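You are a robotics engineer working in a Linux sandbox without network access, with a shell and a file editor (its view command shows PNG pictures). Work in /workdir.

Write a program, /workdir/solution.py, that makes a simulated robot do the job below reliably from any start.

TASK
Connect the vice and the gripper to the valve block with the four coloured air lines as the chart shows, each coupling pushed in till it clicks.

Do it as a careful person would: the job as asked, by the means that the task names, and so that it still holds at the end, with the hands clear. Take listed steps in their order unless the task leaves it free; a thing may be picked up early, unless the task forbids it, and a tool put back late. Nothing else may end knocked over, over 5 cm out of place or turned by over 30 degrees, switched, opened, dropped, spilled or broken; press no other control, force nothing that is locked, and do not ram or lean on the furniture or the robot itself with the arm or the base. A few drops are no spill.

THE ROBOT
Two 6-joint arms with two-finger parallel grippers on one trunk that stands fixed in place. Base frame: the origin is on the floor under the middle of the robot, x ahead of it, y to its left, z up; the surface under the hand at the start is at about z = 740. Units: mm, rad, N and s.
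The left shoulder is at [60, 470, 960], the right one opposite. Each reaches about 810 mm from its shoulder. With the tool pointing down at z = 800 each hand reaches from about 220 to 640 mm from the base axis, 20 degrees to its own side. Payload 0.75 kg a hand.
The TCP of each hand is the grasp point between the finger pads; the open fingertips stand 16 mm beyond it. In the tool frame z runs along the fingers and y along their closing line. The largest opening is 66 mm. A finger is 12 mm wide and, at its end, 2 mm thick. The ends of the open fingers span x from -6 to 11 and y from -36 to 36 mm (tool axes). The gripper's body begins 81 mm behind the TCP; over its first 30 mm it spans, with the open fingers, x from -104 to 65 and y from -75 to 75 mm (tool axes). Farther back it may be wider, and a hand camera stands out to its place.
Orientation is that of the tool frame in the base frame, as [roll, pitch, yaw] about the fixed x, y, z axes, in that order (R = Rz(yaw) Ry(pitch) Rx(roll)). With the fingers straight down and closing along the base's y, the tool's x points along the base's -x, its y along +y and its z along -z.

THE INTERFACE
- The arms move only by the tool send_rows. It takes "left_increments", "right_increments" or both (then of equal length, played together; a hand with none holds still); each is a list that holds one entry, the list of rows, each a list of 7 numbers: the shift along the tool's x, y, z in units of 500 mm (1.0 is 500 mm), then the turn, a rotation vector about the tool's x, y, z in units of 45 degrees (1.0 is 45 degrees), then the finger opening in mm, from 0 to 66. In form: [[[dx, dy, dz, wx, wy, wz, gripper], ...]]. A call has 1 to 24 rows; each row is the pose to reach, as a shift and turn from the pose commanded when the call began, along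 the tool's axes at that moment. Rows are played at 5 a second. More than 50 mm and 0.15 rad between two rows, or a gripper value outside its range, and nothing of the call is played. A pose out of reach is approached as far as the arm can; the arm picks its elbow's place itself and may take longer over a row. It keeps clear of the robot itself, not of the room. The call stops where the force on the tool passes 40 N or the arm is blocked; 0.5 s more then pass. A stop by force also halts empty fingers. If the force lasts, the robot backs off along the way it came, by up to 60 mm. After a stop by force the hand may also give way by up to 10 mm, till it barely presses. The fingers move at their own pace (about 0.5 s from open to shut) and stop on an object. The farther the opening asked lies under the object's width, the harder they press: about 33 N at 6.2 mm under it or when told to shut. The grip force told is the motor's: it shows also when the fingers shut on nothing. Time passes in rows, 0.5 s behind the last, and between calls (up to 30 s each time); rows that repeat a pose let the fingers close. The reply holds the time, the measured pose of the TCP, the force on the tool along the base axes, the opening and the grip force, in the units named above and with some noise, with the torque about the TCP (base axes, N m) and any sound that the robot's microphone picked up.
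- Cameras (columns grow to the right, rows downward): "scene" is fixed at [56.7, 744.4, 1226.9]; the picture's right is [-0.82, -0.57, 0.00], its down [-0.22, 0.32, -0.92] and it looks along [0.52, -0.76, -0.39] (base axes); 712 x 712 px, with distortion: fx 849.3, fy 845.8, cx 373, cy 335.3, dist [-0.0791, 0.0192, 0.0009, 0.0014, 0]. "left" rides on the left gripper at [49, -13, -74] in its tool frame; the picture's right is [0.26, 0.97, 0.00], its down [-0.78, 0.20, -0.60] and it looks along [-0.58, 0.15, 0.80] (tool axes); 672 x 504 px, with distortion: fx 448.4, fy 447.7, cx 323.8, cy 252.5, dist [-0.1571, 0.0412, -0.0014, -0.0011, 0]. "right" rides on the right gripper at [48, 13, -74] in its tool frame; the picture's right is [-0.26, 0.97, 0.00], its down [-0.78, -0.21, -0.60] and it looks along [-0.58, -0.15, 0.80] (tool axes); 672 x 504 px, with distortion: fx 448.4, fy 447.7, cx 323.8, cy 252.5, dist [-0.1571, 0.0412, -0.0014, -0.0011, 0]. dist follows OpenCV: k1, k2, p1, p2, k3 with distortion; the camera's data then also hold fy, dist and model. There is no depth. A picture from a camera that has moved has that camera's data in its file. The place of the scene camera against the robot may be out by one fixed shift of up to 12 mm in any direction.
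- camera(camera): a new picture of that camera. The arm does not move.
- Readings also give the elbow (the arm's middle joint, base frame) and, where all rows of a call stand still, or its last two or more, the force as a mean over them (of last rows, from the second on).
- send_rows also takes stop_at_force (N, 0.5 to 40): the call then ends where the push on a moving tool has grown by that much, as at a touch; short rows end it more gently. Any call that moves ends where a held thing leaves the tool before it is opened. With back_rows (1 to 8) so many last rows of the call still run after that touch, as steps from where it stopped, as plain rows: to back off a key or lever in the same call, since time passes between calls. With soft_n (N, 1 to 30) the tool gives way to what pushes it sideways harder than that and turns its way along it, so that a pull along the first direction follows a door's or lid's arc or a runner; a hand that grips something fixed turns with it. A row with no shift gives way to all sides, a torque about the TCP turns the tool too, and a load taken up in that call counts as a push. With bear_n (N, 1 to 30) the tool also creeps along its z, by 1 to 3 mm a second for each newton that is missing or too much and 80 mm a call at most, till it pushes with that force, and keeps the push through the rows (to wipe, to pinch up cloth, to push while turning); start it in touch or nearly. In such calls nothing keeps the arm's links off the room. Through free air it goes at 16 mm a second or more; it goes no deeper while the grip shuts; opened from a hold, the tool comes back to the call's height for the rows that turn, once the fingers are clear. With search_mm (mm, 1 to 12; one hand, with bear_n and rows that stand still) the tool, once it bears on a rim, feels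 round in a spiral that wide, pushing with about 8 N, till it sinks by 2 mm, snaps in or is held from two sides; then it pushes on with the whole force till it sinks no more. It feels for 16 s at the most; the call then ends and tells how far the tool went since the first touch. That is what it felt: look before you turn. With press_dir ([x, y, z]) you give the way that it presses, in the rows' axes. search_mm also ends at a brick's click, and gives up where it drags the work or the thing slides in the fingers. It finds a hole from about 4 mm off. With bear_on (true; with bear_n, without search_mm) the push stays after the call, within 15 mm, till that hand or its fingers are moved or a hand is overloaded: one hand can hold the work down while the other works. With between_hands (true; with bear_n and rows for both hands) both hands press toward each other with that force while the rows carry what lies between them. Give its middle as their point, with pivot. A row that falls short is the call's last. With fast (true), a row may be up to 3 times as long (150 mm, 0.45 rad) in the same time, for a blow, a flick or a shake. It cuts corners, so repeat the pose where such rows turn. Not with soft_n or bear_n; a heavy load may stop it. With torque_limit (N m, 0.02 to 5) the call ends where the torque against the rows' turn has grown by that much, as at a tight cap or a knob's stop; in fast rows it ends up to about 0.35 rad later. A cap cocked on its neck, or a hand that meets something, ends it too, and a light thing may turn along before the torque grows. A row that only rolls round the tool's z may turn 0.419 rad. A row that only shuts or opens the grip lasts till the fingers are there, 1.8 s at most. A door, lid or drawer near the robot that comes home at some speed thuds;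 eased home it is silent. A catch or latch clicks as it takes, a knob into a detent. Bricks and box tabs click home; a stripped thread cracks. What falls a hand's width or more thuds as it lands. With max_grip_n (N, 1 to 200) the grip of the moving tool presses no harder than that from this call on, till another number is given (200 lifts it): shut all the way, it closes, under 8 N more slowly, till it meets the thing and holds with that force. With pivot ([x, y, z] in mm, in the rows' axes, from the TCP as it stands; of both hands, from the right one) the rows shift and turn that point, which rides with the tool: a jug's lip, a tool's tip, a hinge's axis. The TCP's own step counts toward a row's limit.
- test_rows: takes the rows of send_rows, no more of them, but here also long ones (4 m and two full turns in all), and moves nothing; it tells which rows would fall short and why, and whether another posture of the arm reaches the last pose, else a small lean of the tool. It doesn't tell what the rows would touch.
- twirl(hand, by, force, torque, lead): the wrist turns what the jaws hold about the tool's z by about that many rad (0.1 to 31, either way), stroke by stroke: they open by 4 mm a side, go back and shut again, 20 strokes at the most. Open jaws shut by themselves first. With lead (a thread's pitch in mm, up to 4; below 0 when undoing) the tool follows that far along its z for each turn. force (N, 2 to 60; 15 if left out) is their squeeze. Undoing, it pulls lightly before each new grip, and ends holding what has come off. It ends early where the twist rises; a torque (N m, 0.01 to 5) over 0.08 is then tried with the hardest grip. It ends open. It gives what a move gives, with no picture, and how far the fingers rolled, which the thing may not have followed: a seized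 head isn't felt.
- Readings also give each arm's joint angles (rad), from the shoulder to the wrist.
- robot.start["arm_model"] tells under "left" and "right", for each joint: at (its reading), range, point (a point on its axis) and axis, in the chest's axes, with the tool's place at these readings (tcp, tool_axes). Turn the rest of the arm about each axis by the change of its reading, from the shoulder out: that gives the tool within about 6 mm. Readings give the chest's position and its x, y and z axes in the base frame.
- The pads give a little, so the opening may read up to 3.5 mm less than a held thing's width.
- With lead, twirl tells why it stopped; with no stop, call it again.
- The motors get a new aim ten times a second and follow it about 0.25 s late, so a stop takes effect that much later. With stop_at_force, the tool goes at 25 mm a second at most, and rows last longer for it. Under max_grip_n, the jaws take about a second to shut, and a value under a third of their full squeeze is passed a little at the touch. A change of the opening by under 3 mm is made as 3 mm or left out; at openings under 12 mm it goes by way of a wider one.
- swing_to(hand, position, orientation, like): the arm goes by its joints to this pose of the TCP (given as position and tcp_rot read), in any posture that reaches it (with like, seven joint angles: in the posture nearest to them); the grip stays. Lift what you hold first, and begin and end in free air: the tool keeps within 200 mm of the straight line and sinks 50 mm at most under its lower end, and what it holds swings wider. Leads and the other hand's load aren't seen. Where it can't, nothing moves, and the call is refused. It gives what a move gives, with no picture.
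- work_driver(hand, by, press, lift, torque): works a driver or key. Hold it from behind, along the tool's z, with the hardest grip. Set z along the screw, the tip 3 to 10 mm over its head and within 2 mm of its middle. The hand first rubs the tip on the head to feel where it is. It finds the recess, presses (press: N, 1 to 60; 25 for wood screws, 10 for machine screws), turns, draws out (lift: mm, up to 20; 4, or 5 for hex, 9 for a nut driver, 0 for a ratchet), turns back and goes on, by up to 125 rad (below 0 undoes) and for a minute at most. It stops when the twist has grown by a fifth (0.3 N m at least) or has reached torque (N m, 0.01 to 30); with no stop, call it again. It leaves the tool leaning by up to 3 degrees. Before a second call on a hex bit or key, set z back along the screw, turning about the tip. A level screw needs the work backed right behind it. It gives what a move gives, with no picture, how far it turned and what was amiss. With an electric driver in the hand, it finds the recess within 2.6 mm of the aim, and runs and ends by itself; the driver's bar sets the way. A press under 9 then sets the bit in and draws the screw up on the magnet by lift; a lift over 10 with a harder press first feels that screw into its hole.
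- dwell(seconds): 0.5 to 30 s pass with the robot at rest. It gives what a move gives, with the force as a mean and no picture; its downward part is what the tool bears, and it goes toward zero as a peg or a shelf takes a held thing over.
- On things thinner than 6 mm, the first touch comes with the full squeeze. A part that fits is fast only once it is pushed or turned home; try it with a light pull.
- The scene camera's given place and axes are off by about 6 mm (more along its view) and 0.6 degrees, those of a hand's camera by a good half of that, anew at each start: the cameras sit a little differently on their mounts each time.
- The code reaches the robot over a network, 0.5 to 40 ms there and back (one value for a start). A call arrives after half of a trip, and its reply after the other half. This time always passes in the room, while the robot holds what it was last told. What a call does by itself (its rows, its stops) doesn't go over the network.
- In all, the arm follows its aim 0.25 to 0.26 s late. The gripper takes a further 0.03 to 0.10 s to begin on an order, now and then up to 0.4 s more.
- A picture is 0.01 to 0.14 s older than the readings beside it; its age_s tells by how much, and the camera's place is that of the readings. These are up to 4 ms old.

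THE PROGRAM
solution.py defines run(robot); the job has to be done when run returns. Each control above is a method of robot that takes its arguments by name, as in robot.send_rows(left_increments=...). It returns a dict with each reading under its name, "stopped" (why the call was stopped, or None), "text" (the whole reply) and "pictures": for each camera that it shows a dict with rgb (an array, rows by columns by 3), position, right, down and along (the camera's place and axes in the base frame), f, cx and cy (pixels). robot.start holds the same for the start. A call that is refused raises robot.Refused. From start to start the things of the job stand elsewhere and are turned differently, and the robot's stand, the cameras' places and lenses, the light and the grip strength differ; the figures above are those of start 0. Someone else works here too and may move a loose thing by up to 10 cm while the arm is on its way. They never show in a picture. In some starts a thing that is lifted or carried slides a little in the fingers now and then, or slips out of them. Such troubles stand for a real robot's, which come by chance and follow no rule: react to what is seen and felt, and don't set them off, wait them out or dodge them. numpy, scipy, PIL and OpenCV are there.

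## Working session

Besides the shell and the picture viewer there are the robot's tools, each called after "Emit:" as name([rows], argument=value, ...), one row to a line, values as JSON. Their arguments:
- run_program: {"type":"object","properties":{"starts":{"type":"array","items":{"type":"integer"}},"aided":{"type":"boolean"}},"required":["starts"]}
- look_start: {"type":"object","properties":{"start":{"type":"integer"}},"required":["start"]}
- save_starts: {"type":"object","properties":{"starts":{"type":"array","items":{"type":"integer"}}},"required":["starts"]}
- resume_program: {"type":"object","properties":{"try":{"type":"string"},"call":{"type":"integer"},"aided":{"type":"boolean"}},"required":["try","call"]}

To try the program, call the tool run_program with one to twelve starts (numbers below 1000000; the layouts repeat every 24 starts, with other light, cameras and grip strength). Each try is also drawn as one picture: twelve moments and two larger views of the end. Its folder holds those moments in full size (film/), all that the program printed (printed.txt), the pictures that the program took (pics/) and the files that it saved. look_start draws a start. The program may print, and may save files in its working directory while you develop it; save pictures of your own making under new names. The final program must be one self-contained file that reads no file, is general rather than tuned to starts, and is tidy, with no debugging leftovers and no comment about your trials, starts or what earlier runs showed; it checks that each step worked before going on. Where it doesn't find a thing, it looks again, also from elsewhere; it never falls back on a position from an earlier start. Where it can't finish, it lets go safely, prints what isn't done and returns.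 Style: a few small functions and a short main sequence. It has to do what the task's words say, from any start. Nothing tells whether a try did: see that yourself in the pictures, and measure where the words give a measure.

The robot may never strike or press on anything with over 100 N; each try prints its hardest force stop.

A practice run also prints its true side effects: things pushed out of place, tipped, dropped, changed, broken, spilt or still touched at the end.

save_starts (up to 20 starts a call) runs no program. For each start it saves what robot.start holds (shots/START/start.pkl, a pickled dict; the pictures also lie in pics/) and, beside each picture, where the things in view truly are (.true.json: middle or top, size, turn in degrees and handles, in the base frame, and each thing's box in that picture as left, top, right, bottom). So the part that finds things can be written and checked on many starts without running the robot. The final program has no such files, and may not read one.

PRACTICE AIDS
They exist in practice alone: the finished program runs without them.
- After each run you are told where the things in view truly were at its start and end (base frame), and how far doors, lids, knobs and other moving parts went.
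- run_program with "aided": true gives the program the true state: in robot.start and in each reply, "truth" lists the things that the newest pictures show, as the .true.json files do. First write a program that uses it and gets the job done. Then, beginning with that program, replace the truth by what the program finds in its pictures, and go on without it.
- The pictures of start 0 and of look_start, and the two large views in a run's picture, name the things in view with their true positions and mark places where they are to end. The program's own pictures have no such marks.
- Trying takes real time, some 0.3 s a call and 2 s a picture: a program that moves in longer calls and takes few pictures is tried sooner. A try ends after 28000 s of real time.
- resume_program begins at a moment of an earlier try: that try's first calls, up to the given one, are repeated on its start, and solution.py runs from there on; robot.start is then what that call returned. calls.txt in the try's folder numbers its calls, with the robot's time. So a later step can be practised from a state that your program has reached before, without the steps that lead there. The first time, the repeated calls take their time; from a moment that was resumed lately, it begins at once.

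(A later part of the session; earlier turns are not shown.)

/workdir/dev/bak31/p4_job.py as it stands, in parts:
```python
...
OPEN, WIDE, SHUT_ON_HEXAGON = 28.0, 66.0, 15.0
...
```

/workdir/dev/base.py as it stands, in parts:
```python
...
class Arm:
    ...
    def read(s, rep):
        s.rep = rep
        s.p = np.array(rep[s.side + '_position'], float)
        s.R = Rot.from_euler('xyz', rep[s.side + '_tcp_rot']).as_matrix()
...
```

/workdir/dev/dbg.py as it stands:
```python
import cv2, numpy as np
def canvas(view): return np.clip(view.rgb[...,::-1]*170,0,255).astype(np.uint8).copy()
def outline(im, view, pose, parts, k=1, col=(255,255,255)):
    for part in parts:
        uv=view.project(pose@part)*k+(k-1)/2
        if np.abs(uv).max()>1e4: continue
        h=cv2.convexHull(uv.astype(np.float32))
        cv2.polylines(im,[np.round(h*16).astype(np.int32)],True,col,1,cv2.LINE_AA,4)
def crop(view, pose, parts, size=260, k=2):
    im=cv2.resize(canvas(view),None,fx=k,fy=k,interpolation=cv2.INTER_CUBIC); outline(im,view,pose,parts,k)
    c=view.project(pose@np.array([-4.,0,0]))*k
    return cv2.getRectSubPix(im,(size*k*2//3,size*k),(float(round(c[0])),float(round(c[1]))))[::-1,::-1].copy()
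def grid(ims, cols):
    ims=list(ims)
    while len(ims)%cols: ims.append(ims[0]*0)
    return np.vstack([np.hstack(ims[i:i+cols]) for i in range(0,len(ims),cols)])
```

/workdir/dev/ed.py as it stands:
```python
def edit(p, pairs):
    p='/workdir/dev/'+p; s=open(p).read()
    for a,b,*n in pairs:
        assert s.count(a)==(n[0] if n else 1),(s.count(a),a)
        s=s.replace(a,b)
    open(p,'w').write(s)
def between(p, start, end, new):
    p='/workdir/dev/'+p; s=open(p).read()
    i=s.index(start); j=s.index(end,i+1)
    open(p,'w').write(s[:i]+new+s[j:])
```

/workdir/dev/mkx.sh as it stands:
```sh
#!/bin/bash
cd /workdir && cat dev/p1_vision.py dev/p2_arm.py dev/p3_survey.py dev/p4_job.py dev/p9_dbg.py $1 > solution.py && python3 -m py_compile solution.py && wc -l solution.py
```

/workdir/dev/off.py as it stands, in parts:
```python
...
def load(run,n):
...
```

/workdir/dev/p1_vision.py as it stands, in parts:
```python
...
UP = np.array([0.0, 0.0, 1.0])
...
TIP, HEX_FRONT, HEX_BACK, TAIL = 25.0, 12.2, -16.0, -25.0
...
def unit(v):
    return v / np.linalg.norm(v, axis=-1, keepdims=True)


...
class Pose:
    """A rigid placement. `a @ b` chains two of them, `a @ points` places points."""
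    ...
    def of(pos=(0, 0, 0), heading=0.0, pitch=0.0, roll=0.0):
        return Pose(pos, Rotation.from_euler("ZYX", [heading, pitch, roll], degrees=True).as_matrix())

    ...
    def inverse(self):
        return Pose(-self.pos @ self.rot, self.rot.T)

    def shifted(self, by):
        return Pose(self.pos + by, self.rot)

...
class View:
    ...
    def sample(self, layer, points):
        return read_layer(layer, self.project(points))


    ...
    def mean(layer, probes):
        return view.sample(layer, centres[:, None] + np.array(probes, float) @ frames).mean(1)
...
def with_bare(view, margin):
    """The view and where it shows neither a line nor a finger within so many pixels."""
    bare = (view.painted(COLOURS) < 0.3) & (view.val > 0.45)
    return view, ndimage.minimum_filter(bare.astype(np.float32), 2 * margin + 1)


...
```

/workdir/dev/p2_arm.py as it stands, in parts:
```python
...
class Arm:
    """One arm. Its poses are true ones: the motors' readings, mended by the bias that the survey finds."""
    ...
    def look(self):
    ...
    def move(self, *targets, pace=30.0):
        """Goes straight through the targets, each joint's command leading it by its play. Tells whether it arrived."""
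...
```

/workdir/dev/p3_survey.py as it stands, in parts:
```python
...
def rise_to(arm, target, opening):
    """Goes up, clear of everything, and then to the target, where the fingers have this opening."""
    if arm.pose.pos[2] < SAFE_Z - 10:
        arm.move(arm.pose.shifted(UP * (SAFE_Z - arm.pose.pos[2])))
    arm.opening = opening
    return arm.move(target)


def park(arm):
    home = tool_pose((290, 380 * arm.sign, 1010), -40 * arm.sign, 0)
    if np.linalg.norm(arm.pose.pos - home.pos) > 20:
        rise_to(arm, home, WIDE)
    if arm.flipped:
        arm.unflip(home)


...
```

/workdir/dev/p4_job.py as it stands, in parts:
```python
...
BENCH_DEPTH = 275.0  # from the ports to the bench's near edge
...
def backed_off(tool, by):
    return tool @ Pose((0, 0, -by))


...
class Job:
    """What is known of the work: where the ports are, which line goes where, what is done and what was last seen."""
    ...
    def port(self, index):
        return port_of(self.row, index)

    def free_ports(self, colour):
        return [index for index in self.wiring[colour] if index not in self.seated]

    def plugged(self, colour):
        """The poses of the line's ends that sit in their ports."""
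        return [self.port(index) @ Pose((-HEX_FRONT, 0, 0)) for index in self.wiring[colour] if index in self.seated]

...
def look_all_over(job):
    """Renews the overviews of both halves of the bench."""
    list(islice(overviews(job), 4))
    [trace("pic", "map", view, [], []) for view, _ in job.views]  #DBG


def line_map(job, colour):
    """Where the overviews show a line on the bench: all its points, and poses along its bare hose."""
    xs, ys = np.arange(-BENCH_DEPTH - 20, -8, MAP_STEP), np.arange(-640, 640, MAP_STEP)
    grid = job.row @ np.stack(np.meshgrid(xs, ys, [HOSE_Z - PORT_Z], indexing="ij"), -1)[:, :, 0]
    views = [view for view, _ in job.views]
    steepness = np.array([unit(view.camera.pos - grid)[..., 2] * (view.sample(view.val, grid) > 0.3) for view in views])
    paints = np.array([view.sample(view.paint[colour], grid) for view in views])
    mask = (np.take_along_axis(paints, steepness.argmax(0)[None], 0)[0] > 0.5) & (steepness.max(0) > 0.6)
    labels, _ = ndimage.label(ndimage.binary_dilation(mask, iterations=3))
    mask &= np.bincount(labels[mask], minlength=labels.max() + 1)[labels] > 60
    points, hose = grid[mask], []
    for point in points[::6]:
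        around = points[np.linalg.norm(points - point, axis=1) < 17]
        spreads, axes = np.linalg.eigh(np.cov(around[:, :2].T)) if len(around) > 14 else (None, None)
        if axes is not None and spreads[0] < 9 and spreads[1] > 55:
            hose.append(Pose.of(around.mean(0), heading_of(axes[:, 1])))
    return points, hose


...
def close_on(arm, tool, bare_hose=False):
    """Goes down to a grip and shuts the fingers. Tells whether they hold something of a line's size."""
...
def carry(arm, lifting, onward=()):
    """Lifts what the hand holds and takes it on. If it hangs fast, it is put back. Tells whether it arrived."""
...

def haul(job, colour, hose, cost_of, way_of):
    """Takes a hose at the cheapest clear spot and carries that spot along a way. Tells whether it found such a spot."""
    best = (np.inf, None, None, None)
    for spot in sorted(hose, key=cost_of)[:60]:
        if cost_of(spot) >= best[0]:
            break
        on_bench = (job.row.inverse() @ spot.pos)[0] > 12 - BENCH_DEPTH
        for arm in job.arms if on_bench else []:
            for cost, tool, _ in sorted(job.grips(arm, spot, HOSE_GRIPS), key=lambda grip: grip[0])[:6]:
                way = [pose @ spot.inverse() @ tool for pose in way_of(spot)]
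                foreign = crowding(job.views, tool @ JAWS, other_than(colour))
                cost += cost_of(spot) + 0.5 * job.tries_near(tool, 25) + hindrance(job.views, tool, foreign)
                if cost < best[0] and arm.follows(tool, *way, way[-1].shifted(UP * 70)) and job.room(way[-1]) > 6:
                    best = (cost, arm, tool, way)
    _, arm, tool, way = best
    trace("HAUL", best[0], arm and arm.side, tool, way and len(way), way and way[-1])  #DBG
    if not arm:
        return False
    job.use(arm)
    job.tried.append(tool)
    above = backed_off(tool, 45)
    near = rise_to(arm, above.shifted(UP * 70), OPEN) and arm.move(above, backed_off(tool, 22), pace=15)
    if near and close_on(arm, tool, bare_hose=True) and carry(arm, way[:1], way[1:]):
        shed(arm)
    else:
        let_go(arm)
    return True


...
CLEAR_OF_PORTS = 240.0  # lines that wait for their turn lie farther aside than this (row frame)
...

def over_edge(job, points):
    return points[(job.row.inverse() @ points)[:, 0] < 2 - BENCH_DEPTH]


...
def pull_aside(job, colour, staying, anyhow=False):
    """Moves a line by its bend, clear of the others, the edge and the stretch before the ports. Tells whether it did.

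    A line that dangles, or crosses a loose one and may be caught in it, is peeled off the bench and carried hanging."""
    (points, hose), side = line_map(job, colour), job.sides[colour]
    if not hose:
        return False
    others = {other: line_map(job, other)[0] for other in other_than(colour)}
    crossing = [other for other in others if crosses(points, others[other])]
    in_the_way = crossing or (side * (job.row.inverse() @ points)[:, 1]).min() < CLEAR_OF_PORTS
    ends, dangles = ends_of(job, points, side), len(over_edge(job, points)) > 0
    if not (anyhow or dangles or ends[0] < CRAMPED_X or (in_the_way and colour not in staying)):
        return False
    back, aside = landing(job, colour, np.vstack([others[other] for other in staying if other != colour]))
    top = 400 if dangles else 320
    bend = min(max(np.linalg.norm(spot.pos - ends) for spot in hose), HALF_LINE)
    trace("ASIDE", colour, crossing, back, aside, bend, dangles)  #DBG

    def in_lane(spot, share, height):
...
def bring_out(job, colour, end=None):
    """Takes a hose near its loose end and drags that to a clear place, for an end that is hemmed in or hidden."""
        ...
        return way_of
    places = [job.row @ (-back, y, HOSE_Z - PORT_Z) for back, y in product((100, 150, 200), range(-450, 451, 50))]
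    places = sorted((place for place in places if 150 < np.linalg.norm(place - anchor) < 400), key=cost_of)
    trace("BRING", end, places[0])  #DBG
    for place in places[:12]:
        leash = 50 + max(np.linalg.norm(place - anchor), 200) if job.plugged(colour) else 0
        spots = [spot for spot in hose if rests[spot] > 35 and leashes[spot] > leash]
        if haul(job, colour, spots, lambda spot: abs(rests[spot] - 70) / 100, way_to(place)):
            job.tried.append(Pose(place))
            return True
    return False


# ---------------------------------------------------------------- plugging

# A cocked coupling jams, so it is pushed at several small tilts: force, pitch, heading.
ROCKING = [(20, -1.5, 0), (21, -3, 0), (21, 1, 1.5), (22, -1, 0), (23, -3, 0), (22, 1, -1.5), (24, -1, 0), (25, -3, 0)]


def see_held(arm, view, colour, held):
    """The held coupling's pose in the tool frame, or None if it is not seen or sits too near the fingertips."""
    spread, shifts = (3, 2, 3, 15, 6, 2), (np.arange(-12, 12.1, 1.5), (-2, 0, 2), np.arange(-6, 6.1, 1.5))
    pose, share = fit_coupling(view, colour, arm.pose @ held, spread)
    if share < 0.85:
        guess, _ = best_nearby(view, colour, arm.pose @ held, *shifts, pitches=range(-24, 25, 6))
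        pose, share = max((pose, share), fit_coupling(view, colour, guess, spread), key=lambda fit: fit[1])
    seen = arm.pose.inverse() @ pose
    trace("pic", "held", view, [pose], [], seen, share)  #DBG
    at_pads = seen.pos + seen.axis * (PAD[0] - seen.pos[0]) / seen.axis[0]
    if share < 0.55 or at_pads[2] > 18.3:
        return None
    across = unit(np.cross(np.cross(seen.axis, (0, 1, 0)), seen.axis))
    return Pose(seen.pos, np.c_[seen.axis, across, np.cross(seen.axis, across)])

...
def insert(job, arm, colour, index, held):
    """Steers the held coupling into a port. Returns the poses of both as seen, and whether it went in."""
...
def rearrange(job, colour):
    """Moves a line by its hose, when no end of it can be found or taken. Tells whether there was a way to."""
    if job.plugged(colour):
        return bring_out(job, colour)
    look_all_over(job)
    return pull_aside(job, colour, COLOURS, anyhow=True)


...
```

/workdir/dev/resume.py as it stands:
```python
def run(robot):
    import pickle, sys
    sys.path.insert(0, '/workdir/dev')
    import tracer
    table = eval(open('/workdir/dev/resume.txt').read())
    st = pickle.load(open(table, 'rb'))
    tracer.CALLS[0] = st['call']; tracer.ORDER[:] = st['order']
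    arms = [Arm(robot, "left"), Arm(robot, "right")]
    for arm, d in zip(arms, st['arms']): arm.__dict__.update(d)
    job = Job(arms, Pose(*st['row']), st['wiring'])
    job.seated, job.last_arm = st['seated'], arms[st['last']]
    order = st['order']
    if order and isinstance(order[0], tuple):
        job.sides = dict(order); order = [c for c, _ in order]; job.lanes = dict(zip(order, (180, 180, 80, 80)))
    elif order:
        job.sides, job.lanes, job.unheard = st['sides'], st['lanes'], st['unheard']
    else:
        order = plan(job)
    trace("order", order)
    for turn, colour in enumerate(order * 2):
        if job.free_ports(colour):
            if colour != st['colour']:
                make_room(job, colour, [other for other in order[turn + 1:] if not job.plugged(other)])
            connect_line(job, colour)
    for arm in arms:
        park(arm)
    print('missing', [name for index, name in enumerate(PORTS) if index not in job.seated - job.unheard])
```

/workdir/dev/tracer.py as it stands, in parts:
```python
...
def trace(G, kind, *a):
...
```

View /workdir/v/a.png

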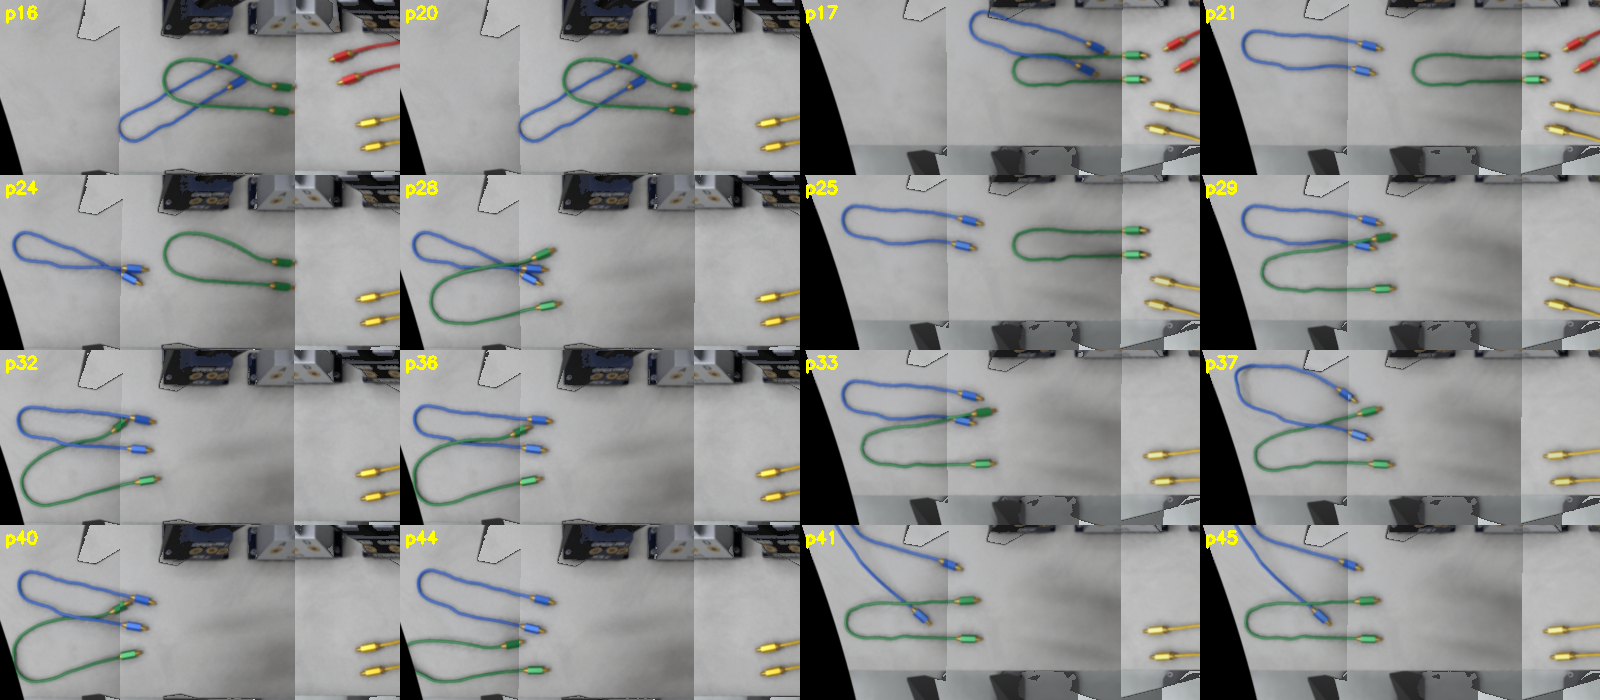

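```bash
cd /workdir/dev; python3 - <<'E'
import sys; sys.path.insert(0,'/workdir/dev')
from ed import *
edit('p4_job.py', [
('''    in_the_way = crossing or (side * (job.row.inverse() @ points)[:, 1]).min() < CLEAR_OF_PORTS
''','''    in_the_way = (side * (job.row.inverse() @ points)[:, 1]).min() < CLEAR_OF_PORTS
'''),
('''            job.tried.append(Pose(place))
            return True
    return False
''','''            job.tried.append(Pose(place))
            return True
    return False


def reel_in(job, colour):
    """Draws up the end of a plugged line that hangs over the edge, by lifting its hose high over the port."""
    points, hose = line_map(job, colour)
    if not len(over_edge(job, points)):
        return False
    tail = job.plugged(colour)[0] @ (TAIL, 0, 0)
    toward = np.sign(job.port(job.free_ports(colour)[0]).pos[1] - tail[1])

    def arc(side, ahead):
        def way_of(spot):
            leash = 0.92 * np.linalg.norm(spot.pos - tail)
            stages = [((-1, 0.2, 1), 15), ((ahead, 0.3, 1), 30), ((0, 1, 0.7), 15), ((-0.2, 1, 0), 0)]
            places = [tail + leash * job.row.rot @ unit(np.multiply(way, (1, side, 1))) for way, _ in stages]
            tilts = [Pose.of(roll=-side * tilt).rot for _, tilt in stages]
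            return [spot.shifted(UP * 50)] + [Pose(place, tilt @ spot.rot) for place, tilt in zip(places, tilts)]
        return way_of
    trace("REEL", colour, tail, toward)  #DBG
    return any(haul(job, colour, hose, lambda spot: -np.linalg.norm(spot.pos - tail) / 20, arc(side, ahead))
               for ahead, side in product((0.35, 0.15, -0.05, -0.25), (toward, -toward)))
'''),
('''        return bring_out(job, colour)
    look_all_over(job)''','''        return bring_out(job, colour) or reel_in(job, colour)
    look_all_over(job)'''),
])
E
cat > x_reel.py <<'E'


def run(robot):
    import pickle, sys
    sys.path.insert(0, '/workdir/dev')
    import tracer
    st = pickle.load(open(eval(open('/workdir/dev/resume.txt').read()), 'rb'))
    tracer.CALLS[0] = st['call']; tracer.ORDER[:] = st['order']
    arms = [Arm(robot, "left"), Arm(robot, "right")]
    for arm, d in zip(arms, st['arms']): arm.__dict__.update(d)
    job = Job(arms, Pose(*st['row']), st['wiring'])
    job.seated, job.last_arm = st['seated'], arms[st['last']]
    job.sides, job.lanes, job.unheard = st['sides'], st['lanes'], st['unheard']
    look_all_over(job)
    print(reel_in(job, st['colour']))
    look_all_over(job)
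    for arm in arms:
        park(arm)
E
cd ..; echo "'/workdir/runs/048_start240/state/511.pkl'" > dev/resume.txt; dev/mkx.sh dev/x_reel.py
```

```text
1599 solution.py
```

Emit:
resume_program(try="048_start240", call=511)

```text
start 240: the program ran to its end; ended at 970 s after 22 calls; force stops 0; side effects: none; picture: runs/049_start240/film.png
truly, at the start (base frame, mm): blue air line middle [469.0, 234.0, 744.0]; blue coupling middle [417.0, 99.0, 747.0], turned 53.0 degrees; blue coupling middle [465.0, 90.0, 747.0], turned 92.0 degrees; yellow air line middle [363.0, -189.0, 744.0]; yellow coupling middle [312.0, -61.0, 747.0], turned 19.0 degrees; yellow coupling middle [356.0, -39.0, 747.0], turned 98.0 degrees; red air line middle [424.0, -206.0, 746.0]; red coupling middle [467.0, -72.0, 747.0], turned 161.0 degrees; red coupling middle [489.0, -79.0, 747.0], turned 154.0 degrees; green air line middle [409.0, 306.0, 744.0]; green coupling middle [325.0, 190.0, 747.0], turned 82.0 degrees; green coupling middle [368.0, 169.0, 747.0], turned 51.0 degrees
truly, at the end (base frame, mm): blue air line middle [334.0, -8.0, 700.0]; blue coupling middle [280.0, 12.0, 490.0], turned -107.0 degrees; blue coupling middle [533.0, -60.0, 781.0], turned -89.0 degrees; yellow air line middle [404.0, 100.0, 761.0]; yellow coupling middle [533.0, 223.0, 782.0], turned 83.0 degrees; yellow coupling middle [533.0, -19.0, 782.0], turned -91.0 degrees; red air line middle [514.0, -437.0, 744.0]; red coupling middle [466.0, -302.0, 747.0], turned 127.0 degrees; red coupling middle [519.0, -292.0, 747.0], turned 83.0 degrees; green air line middle [404.0, -56.0, 763.0]; green coupling middle [533.0, -176.0, 782.0], turned -82.0 degrees; green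 coupling middle [533.0, 60.0, 782.0], turned -130.0 degrees
False
```

```bash
cd /workdir; grep -v '  mv' runs/049_start240/log.txt | cut -c1-200; cat dev/off.py; cat dev/mp.py | head -40
```

```text
  pic 1 map
  pic 2 map
  pic 3 map
  pic 4 map
  pic 5 map
  pic 6 map
  pic 7 map
  pic 8 map
import sys,pickle,json,numpy as np,cv2
sys.path.insert(0,'/workdir/dev')
G={}
src=''.join(open(f'/workdir/dev/{p}.py').read() for p in ('p1_vision','p2_arm','p3_survey','p4_job'))+'\ndef trace(*a): pass\n'
exec(src,G); globals().update(G)
import dbg
from PIL import Image
np.set_printoptions(suppress=True,precision=2,linewidth=200)
def load(run,n):
    import glob
    d=pickle.load(open(f'/workdir/runs/{run}/dbg/{n:03d}.pkl','rb'))
    cams=[int(l.split()[0]) for l in open(f'/workdir/runs/{run}/calls.txt') if 'camera' in l]
    fs=sorted([f for f in glob.glob(f"/workdir/runs/{run}/pics/*.png") if '/000_' not in f],key=lambda f:int(f.split('/')[-1].split('_')[0]))
    cams=cams[-len(fs):]
    k=max(i for i,c in enumerate(cams) if c<=d['call'])
    fs=[min(fs[max(0,k-3):k+1],key=lambda f:np.linalg.norm(json.load(open(f[:-4]+'.json'))['position']-d['cam'][0]))] if d['name']=='map' else fs[k:]
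    pic=json.load(open(fs[0][:-4]+'.json')); pic['rgb']=np.array(Image.open(fs[0]).convert('RGB'))
    v=View(pic); v.camera=Pose(*d['cam'])
    return v,[Pose(*c) for c in d['couplings']]
def show(p): return f"{p.pos.round(1)} {Rotation.from_matrix(p.rot).as_euler('ZYX',degrees=True).round(1)}"
import sys,cv2,re,glob
sys.path.insert(0,'/workdir/dev'); import dbg
ims=[]
for d in sorted(glob.glob('/workdir/runs/'+sys.argv[1])):
    ns=[int(n) for n in re.findall(r'pic (\d+) map',open(d+'/log.txt').read())]
    if len(sys.argv)>2: ns=[n for k in sys.argv[2:] for n in (ns[4*int(k):][:4])]
    for n in ns:
        im=cv2.resize(cv2.imread(f'{d}/dbg/{n:03d}.jpg'),None,fx=0.4,fy=0.4,interpolation=cv2.INTER_AREA); cv2.putText(im,d.split('start')[1],(240,25),0,0.6,(0,0,255),2); ims.append(im)
cv2.imwrite('/workdir/v/a.png',dbg.grid(ims,4))
```

```bash
cd /workdir; cat > dev/x_map.py <<'E'
import sys; sys.path.insert(0,'/workdir/dev')
from off import *
import off,re
run,st,ns,colour=sys.argv[1],sys.argv[2],[int(n) for n in sys.argv[3].split(',')],sys.argv[4]
st=pickle.load(open(st,'rb'))
class J: pass
job=J(); job.row=Pose(*st['row']); job.views=[with_bare(load(run,n)[0],6) for n in ns]
pts,hose=line_map(job,colour)
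P=job.row.inverse()@pts
print(len(P),P.min(0),P.max(0)); print(np.histogram(-P[:,0],np.arange(0,301,15))[0])
print([tuple((job.row.inverse()@h.pos)[:2].round().astype(int).tolist()) for h in hose if (job.row.inverse()@h.pos)[0]<-170])
E
python3 dev/x_map.py 048_start240 runs/048_start240/state/511.pkl 116,117,118,119 blue; python3 dev/mp.py 049_start240 0
```

```text
230 [-207.5  -47.5  -39. ] [-20.   -2.5 -39. ]
[ 0 12 17 18 21 20 22 19 17 18 18 19 20  9  0  0  0  0  0  0]
[(-189, -5), (-186, -6), (-182, -7), (-177, -7), (-172, -8)]
```

View /workdir/v/a.png

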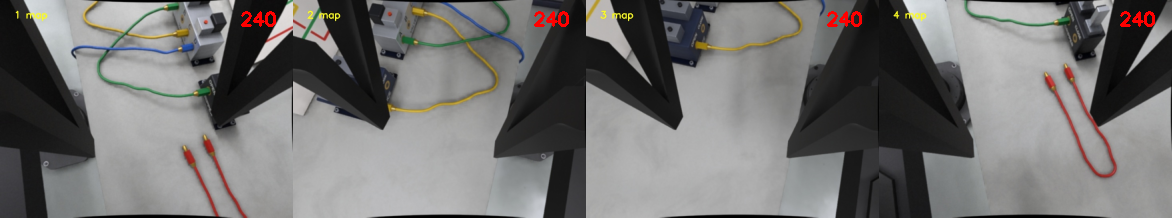

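```bash
cd /workdir/dev; python3 - <<'E'
import sys; sys.path.insert(0,'/workdir/dev')
from ed import *
edit('p4_job.py', [
('''    mask = (np.take_along_axis(paints, steepness.argmax(0)[None], 0)[0] > 0.5) & (steepness.max(0) > 0.6)
''','''    sides = np.sign([[(job.row.inverse() @ view.camera.pos)[1:2]] for view in views])
    # A raised hose vanishes where the left and the right pictures meet, so that seam is tried in two places.
    choices = [(steepness + bias * sides).argmax(0) for bias in (-0.1, 0.1)]
    mask = max(((np.choose(choice, paints) > 0.5) & (steepness.max(0) > 0.6) for choice in choices), key=np.sum)
'''),
('''def haul(job, colour, hose, cost_of, way_of):
    """Takes a hose at the cheapest clear spot and carries that spot along a way. Tells whether it found such a spot."""
    best = (np.inf, None, None, None)
''','''def take_hose(arm, colour, spot, tool):
    """Looks closely at a spot of a hose, centres the fingers on it and shuts them. Tells whether they hold it."""
    above = backed_off(tool, 45)
    if not (rise_to(arm, above.shifted(UP * 70), OPEN) and arm.move(above, pace=15)):
        return False
    view, asides = arm.look(), np.arange(-20, 20.1)
    probes = spot @ np.array([[(x, aside + y, 0) for x in (-4, 0, 4) for y in (-3, -1, 1, 3)] for aside in asides])
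    scores = view.sample(view.paint[colour], probes).mean(1) - np.abs(asides) / 100
    trace("pic", "hose", view, [], [], asides[scores.argmax()], scores.max())  #DBG
    tool = tool.shifted(spot.rot[:, 1] * asides[scores.argmax()])
    return scores.max() > 0.15 and arm.move(backed_off(tool, 22), pace=15) and close_on(arm, tool, bare_hose=True)


def haul(job, colour, hose, cost_of, way_of):
    """Takes a hose at the cheapest clear spot and carries that spot along a way. Tells whether it found such a spot."""
    best = (np.inf, None, None, None, None)
'''),
('''best = (cost, arm, tool, way)
    _, arm, tool, way = best
''','''best = (cost, arm, spot, tool, way)
    _, arm, spot, tool, way = best
'''),
('''    above = backed_off(tool, 45)
    near = rise_to(arm, above.shifted(UP * 70), OPEN) and arm.move(above, backed_off(tool, 22), pace=15)
    if near and close_on(arm, tool, bare_hose=True) and carry(arm, way[:1], way[1:]):
''','''    if take_hose(arm, colour, spot, tool) and carry(arm, way[:1], way[1:]):
'''),
('''    if not len(over_edge(job, points)):
        return False
    tail''','''    if not len(over_edge(job, points, 25)):
        return False
    tail'''),
('''def over_edge(job, points):
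    return points[(job.row.inverse() @ points)[:, 0] < 2 - BENCH_DEPTH]
''','''def over_edge(job, points, margin=2):
    return points[(job.row.inverse() @ points)[:, 0] < margin - BENCH_DEPTH]
'''),
])
E
cd ..; python3 dev/x_map.py 048_start240 runs/048_start240/state/511.pkl 116,117,118,119 blue; dev/mkx.sh dev/x_reel.py
```

```text
338 [-282.5  -90.   -39. ] [-55.   37.5 -39. ]
[ 0  0  0  2 19 23 21 21 20 23 21 21 20 22 21 22 20 23 39  0]
[(-278, 13), (-280, 23), (-278, 16), (-275, 8), (-273, 6), (-266, -2), (-266, -2), (-259, -7), (-259, -7), (-253, -11), (-247, -13), (-242, -15), (-240, -15), (-235, -17), (-230, -18), (-225, -19), (-223, -20), (-217, -21), (-212, -22), (-207, -24), (-205, -24), (-200, -25), (-195, -27), (-193, -27), (-188, -29), (-182, -31), (-176, -34), (-176, -34), (-170, -36)]
1613 solution.py
```

Emit:
resume_program(try="048_start240", call=511)

```text
start 240: the program ran to its end; ended at 1008 s after 41 calls; force stops 0; side effects: none; picture: runs/050_start240/film.png
truly, at the start (base frame, mm): blue air line middle [469.0, 234.0, 744.0]; blue coupling middle [417.0, 99.0, 747.0], turned 53.0 degrees; blue coupling middle [465.0, 90.0, 747.0], turned 92.0 degrees; yellow air line middle [363.0, -189.0, 744.0]; yellow coupling middle [312.0, -61.0, 747.0], turned 19.0 degrees; yellow coupling middle [356.0, -39.0, 747.0], turned 98.0 degrees; red air line middle [424.0, -206.0, 746.0]; red coupling middle [467.0, -72.0, 747.0], turned 161.0 degrees; red coupling middle [489.0, -79.0, 747.0], turned 154.0 degrees; green air line middle [409.0, 306.0, 744.0]; green coupling middle [325.0, 190.0, 747.0], turned 82.0 degrees; green coupling middle [368.0, 169.0, 747.0], turned 51.0 degrees
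truly, at the end (base frame, mm): blue air line middle [454.0, 31.0, 796.0]; blue coupling middle [392.0, -100.0, 749.0], turned 167.0 degrees; blue coupling middle [532.0, -59.0, 782.0], turned -92.0 degrees; yellow air line middle [404.0, 101.0, 760.0]; yellow coupling middle [533.0, 223.0, 782.0], turned 81.0 degrees; yellow coupling middle [533.0, -19.0, 782.0], turned -91.0 degrees; red air line middle [514.0, -437.0, 744.0]; red coupling middle [466.0, -302.0, 747.0], turned 127.0 degrees; red coupling middle [519.0, -292.0, 747.0], turned 83.0 degrees; green air line middle [404.0, -57.0, 762.0]; green coupling middle [533.0, -176.0, 782.0], turned -84.0 degrees; green coupling middle [533.0, 60.0, 782.0], turned -130.0 degrees
True
```

```bash
cd /workdir; grep -A22 REEL runs/050_start240/log.txt | cut -c1-200; python3 - <<'E'
import cv2,numpy as np,glob
d='/workdir/runs/050_start240'
ims=[cv2.resize(cv2.imread(f'{d}/dbg/{n:03d}.jpg'),(488,363)) for n in (5,6,7)]
fs=sorted(glob.glob(d+'/film/*'))
print(len(fs))
top=np.hstack(ims)
bot=np.hstack([cv2.resize(cv2.imread(fs[i]),(366,300)) for i in (4,5,6,7)])
cv2.imwrite('/workdir/v/a.png',np.vstack([top,bot]))
E
```

```text
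REEL blue [506.1 -61.5 783. ] 1.0
HAUL -11.16 left [279.6  -4.4 755.6] hpr[143.8  25.  180. ] 5 [462.2 151.6 794.6] hpr[143.8  25.  180. ]
    mv r t=952.6 [ 290. -380. 1010.] [40.  0. -0.] err [-1.   1.   3.7] 0.9 F[5.3 1.7 2.6] w66.0
    mv l t=956.1 [264.   7. 866.] [-36.   0.  25.] err [  0.4   4.5 -10. ] 1.3 F[-2.6  6.8  1.2] w28.1
    mv l t=957.9 [264.   7. 796.] [-36.   0.  25.] err [ 1.  -1.9  1.2] 0.4 F[ 0.6 -2.   2.4] w28.1
  pic 5 hose -12.0 0.7
    mv l t=959.0 [279.  11. 776.] [-36.   0.  25.] err [-1.  -1.1  0. ] 0.3 F[ 0.6 -1.4  3.2] w28.1
    mv l t=960.4 [283.   8. 765.] [-36.   0.  25.] err [ 1.   1.6 -1.1] 0.4 F[-3.4  6.1  3.4] w28.1
    mv l t=961.3 [285.   6. 759.] [-36.   0.  25.] err [-1.6  0.1  1.1] 0.2 F[-3.7  5.9  3.4] w28.1
    mv l t=962.2 [286.   6. 758.] [-36.   0.  25.] err [-1.7 -0.8  1.7] 0.3 F[-6.9 10.4 10.1] w28.4
    mv l t=963.1 [284.   5. 760.] [-36.  -0.  25.] err [ 2.  -1.   0.1] 0.3 F[ 2.7 -6.7 -2.6] w28.1
gripped 3.6 33.0 0
    mv l t=965.9 [280.  -4. 806.] [-36.   0.  25.] err [ 4.8  3.  -5.3] 0.6 F[ 1.3  0.7 -5.9] w3.6
    mv l t=977.8 [462. 152. 795.] [-36.   0.  25.] err [-4.6 -6.2  1.6] 1.2 F[ 0.5 -1.3  3. ] w3.6
    mv l t=980.2 [451. 150. 807.] [-37.  -1.  25.] err [-0.3  0.5 -0.2] 0.5 F[ 6.9 -5.4 -5.6] w27.7
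    mv l t=983.6 [441. 158. 835.] [-37.  -1.  24.] err [0.1 0.8 0.3] 0.3 F[ 6.8 -5.2 -4.8] w53.8
    mv l t=984.8 [442. 159. 865.] [-37.  -0.  25.] err [-1.   1.1 -0.5] 0.3 F[ 0.7 -0.7 -5.7] w53.8
    mv l t=989.1 [ 359.  249. 1063.] [-88.   0. -24.] err [-0.4  1.8  0. ] 0.6 F[ 0.7 -0.4 -4.1] w65.7
    mv l t=992.3 [ 290.  380. 1010.] [-40.   0.  -0.] err [-0.8 -1.6  1.8] 0.9 F[ 6.  -2.4  3.1] w65.7
    mv r t=995.6 [ 358. -251. 1063.] [ 88.   0. -24.] err [ 0.8 -0.  -5.1] 0.8 F[-6.  -6.3 -4.4] w66.0
    mv r t=997.6 [ 357. -421. 1063.] [ 88.   0. -24.] err [-0.   1.5  1.6] 0.5 F[6.9 3.4 2.5] w66.0
    mv r t=1000.8 [ 290. -380. 1010.] [40.  0. -0.] err [ 0.2 -1.8  0.9] 0.3 F[5.9 2.  2.6] w66.0
    mv l t=1004.2 [ 360.  419. 1063.] [-88.   0. -24.] err [ 0.8  0.2 -4.8] 1.0 F[-6.5  2.9 -3.5] w65.7
12
```

View /workdir/v/a.png

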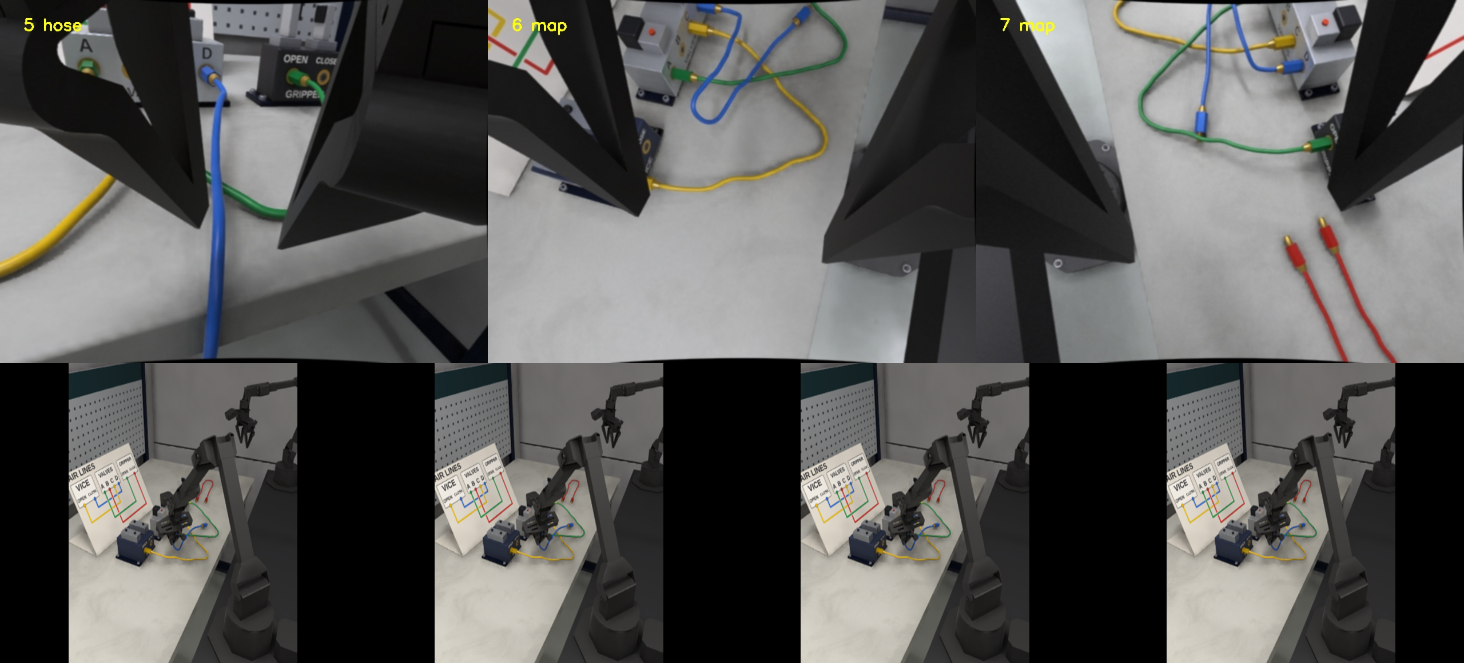

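```bash
cd /workdir; python3 - <<'E'
p='/workdir/dev/resume.py'
s=open(p).read()
s=s.replace("""    table = eval(open('/workdir/dev/resume.txt').read())
""","""    table = eval(open('/workdir/dev/resume.txt').read())
    if isinstance(table, dict): table = table[min(table, key=lambda t: abs(t - robot.start['t']))]
""")
open(p,'w').write(s)
E
grep -E '^(511|642) ' runs/048_start240/calls.txt runs/045_start132/calls.txt; python3 - <<'E'
import re
t=lambda r,c:float([l for l in open(f'/workdir/runs/{r}/calls.txt') if l.startswith(f'{c} ')][0].split()[1])
open('/workdir/dev/resume.txt','w').write(repr({t(r,c):f'/workdir/runs/{r}/state/{c}.pkl' for r,c in (('048_start240',511),('045_start132',642))}))
E
cat dev/resume.txt; dev/mkx.sh dev/resume.py
```

```text
runs/048_start240/calls.txt:511 927.4 s send_rows
runs/048_start240/calls.txt:642 1144.9 s send_rows
runs/045_start132/calls.txt:511 992.1 s send_rows
runs/045_start132/calls.txt:642 1233.1 s send_rows
{927.4: '/workdir/runs/048_start240/state/511.pkl', 1233.1: '/workdir/runs/045_start132/state/642.pkl'}1625 solution.py
```

Emit:
resume_program(try="048_start240", call=511)

```text
start 240: the program ran to its end; ended at 2207 s after 790 calls; force stops 2, the hardest at 40 N; side effects: none; picture: runs/051_start240/film.png
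truly, at the start (base frame, mm): blue air line middle [469.0, 234.0, 744.0]; blue coupling middle [417.0, 99.0, 747.0], turned 53.0 degrees; blue coupling middle [465.0, 90.0, 747.0], turned 92.0 degrees; yellow air line middle [363.0, -189.0, 744.0]; yellow coupling middle [312.0, -61.0, 747.0], turned 19.0 degrees; yellow coupling middle [356.0, -39.0, 747.0], turned 98.0 degrees; red air line middle [424.0, -206.0, 746.0]; red coupling middle [467.0, -72.0, 747.0], turned 161.0 degrees; red coupling middle [489.0, -79.0, 747.0], turned 154.0 degrees; green air line middle [409.0, 306.0, 744.0]; green coupling middle [325.0, 190.0, 747.0], turned 82.0 degrees; green coupling middle [368.0, 169.0, 747.0], turned 51.0 degrees
truly, at the end (base frame, mm): blue air line middle [492.0, 104.0, 774.0]; blue coupling middle [533.0, 176.0, 782.0], turned 86.0 degrees; blue coupling middle [529.0, -59.0, 782.0], turned -92.0 degrees; yellow air line middle [449.0, 129.0, 768.0]; yellow coupling middle [533.0, 224.0, 781.0], turned 36.0 degrees; yellow coupling middle [533.0, -19.0, 781.0], turned -88.0 degrees; red air line middle [404.0, -103.0, 769.0]; red coupling middle [533.0, 20.0, 782.0], turned -89.0 degrees; red coupling middle [533.0, -224.0, 782.0], turned -92.0 degrees; green air line middle [403.0, -56.0, 762.0]; green coupling middle [533.0, -175.0, 782.0], turned -112.0 degrees; green coupling middle [533.0, 60.0, 781.0], turned -157.0 degrees
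missing []
```

Emit:
resume_program(try="045_start132", call=642)

```text
start 132: the program ran to its end; ended at 3384 s after 1276 calls; force stops 3, the hardest at 48 N; side effects: none; picture: runs/052_start132/film.png
truly, at the start (base frame, mm): blue air line middle [408.0, 224.0, 744.0]; blue coupling middle [364.0, 88.0, 747.0], turned 69.0 degrees; blue coupling middle [411.0, 78.0, 747.0], turned 71.0 degrees; yellow air line middle [226.0, -259.0, 745.0]; yellow coupling middle [196.0, -122.0, 749.0], turned -73.0 degrees; yellow coupling middle [232.0, -118.0, 747.0], turned -12.0 degrees; red air line middle [339.0, -137.0, 744.0]; red coupling middle [330.0, 5.0, 747.0], turned 129.0 degrees; red coupling middle [378.0, 4.0, 747.0], turned 65.0 degrees; green air line middle [249.0, 293.0, 744.0]; green coupling middle [240.0, 150.0, 747.0], turned 114.0 degrees; green coupling middle [288.0, 155.0, 747.0], turned 83.0 degrees
truly, at the end (base frame, mm): blue air line middle [316.0, 106.0, 785.0]; blue coupling middle [433.0, 226.0, 782.0], turned -89.0 degrees; blue coupling middle [432.0, -10.0, 781.0], turned 9.0 degrees; yellow air line middle [326.0, 149.0, 765.0]; yellow coupling middle [433.0, 274.0, 782.0], turned -93.0 degrees; yellow coupling middle [433.0, 30.0, 782.0], turned -116.0 degrees; red air line middle [305.0, -51.0, 763.0]; red coupling middle [433.0, 70.0, 782.0], turned -85.0 degrees; red coupling middle [433.0, -174.0, 782.0], turned 113.0 degrees; green air line middle [346.0, 3.0, 767.0]; green coupling middle [433.0, 110.0, 782.0], turned -89.0 degrees; green coupling middle [433.0, -126.0, 782.0], turned 89.0 degrees
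missing []
```

```bash
cd /workdir; python3 dev/an.py '051_start240' | cut -c1-330 | sed 's/\(H(inf,N) \)\+/H* /g' | grep -v '^@[0-9]* p[0-9]*$'; python3 dev/an.py '052_start132' | sed 's/\(H(inf,N) \)\+/H* /g' | cut -c1-330 | grep -v '^@[0-9]* p[0-9]*$'; grep -h ' hose ' runs/05[12]_*/log.txt | tr '\n' ';'
```

```text
===== 051_start240
@511 p B H* H(0.72,l) w3
@562 p13 B H* H(0.79,r)
@601 p26 B H* H(0.51,r) w3 fast
@649 p39 B H* H(1.09,r) w2
@692 p52 B H* H(-10.51,l) [reach, approached as far as the arm can: row 5 (row 5: the arm would meet the robot's body; short by 8.0 mm and 0.0 rad)]
@728 p64 B H* H(2.15,l) w3
@779 p77 B H* H(1.38,l) w0
@823 p90 B H* H(-9.02,l)
@860 p103 B H* H(-8.73,l) w5
@909 p116 l blue 354,21,-140>vC/0 c0.27 w15 f.. [F]... R9. *. OK
@961 p126 r red 466,-308,100>B/None c0.0 w15 [thud] [slip] FAIL
@978 p129 r red 468,-231,70>B/None c0.0 w15 put0.48 FAIL
@999 p133 l red 396,91,40>B/-12 c0.0 w15 f f f f put0.64 FAIL
@1077 p151 l red 357,46,20>B/-12 c0.0 w15 f f f f put0.7 FAIL
@1150 p167 l red 356,99,30>B/-12 c0.0 w15 f f f f put0.69 FAIL
@1223 p183 r red 408,-143,-28>gC/0 c1.82 w14 f. *. OK
@1256 p190 l red 425,-37,32>B/-12 c0.59 w15 f.. [F]...... R8 *. OK
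===== 052_start132
@642 p B H(2.83,l) w5
@690 p13 B H* H(1.45,r) w3
@742 p26 B H* H(0.45,l)
@780 p39 B H* H(0.69,r)
@819 p52 B H* H(1.72,l)
@858 p65 B H* H(0.77,l)
@894 p78 B H* H(2.7,l)
@931 p91 B H* H(2.6,r)
@970 p104 B H* H(-7.69,r)
@1008 p117 B H* H(-6.96,r) w0
@1053 p130 B H* H(-8.52,r)
@1090 p143 B H* H(-7.6,r)
@1126 p156 B H* H(-6.67,r)
@1162 p169 B H* H(-9.14,r)
@1199 p182 B H* H(-6.42,r)
@1237 p195 B H* H(-6.57,r)
@1285 p212 r red 369,-247,88>B/None c0.0 w15 put0.56
@1303 p215 r red 386,-196,-20>gC/0 c0.0 w16 f f. *. OK
@1345 p224 l red 340,16,48>B/0 c0.0 w15 f. *. OK
@1386 p234 l blue 351,320,-90>D/0 c0.0 w15 f *. OK
@1414 p240 B H(6.38,l) w3
@1444 p246 l blue 397,272,38>vC/0 c2.72! B H(3.41,l) w2
@1484 p256 l blue 296,281,50>vC/0 c0.0 w15 f.... *. OK
@1518 p262 B H* H(0.89,r)
@1556 p275 B H* H(1.62,r)
@1594 p288 B H* H(-6.4,r)
@1631 p301 B H* H(-1.63,r) [reach, approached as far as the arm can: row 1 (row 1: the arm would meet the robot's body; short by 4.0 mm and 0.0 rad)]
@1671 p314 B H* H(-3.29,r) w4
@1719 p327 [F] [F] r green 233,56,126>gO/0 [pop] c0.12 w13 f *. OK kO w15.... kC w14.... kA w0 kB w16.... kC w16.... kD w15... [F]. kO w13.... kC w15....
@1870 p334 l green 340,118,108>A/0 c0.47 w14 f........ R8 *. OK
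  pic 13 hose -11.0 0.72;  pic 26 hose 0.0 0.0;  pic 39 hose 20.0 0.21;  pic 52 hose -4.0 0.85;  pic 77 hose -12.0 0.71;  pic 90 hose -20.0 0.8;  pic 103 hose 0.0 0.0;  pic 116 hose -16.0 0.67;  pic 13 hose -4.0 0.71;  pic 26 hose -20.0 0.56;  pic 39 hose 0.0 0.0;  pic 52 hose 0.0 0.0;  pic 65 hose 0.0 0.0;  pic 78 hose 0.0 0.0;  pic 91 hose 0.0 0.0;  pic 104 hose 0.0 0.0;  pic 117 hose 0.0 0.0;  pic 130 hose 0.0 0.66;  pic 143 hose 0.0 0.0;  pic 156 hose 0.0 0.0;  pic 169 hose 0.0 0.0;  pic 182 hose 0.0 0.0;  pic 195 hose -20.0 0.08;  pic 208 hose 0.0 0.0;  pic 246 hose -5.0 0.95;  pic 256 hose 1.0 0.95;  pic 275 hose 0.0 0.0;  pic 288 hose 0.0 0.0;  pic 301 hose 0.0 0.0;  pic 314 hose -2.0 0.58;  pic 327 hose -20.0 0.45;
```

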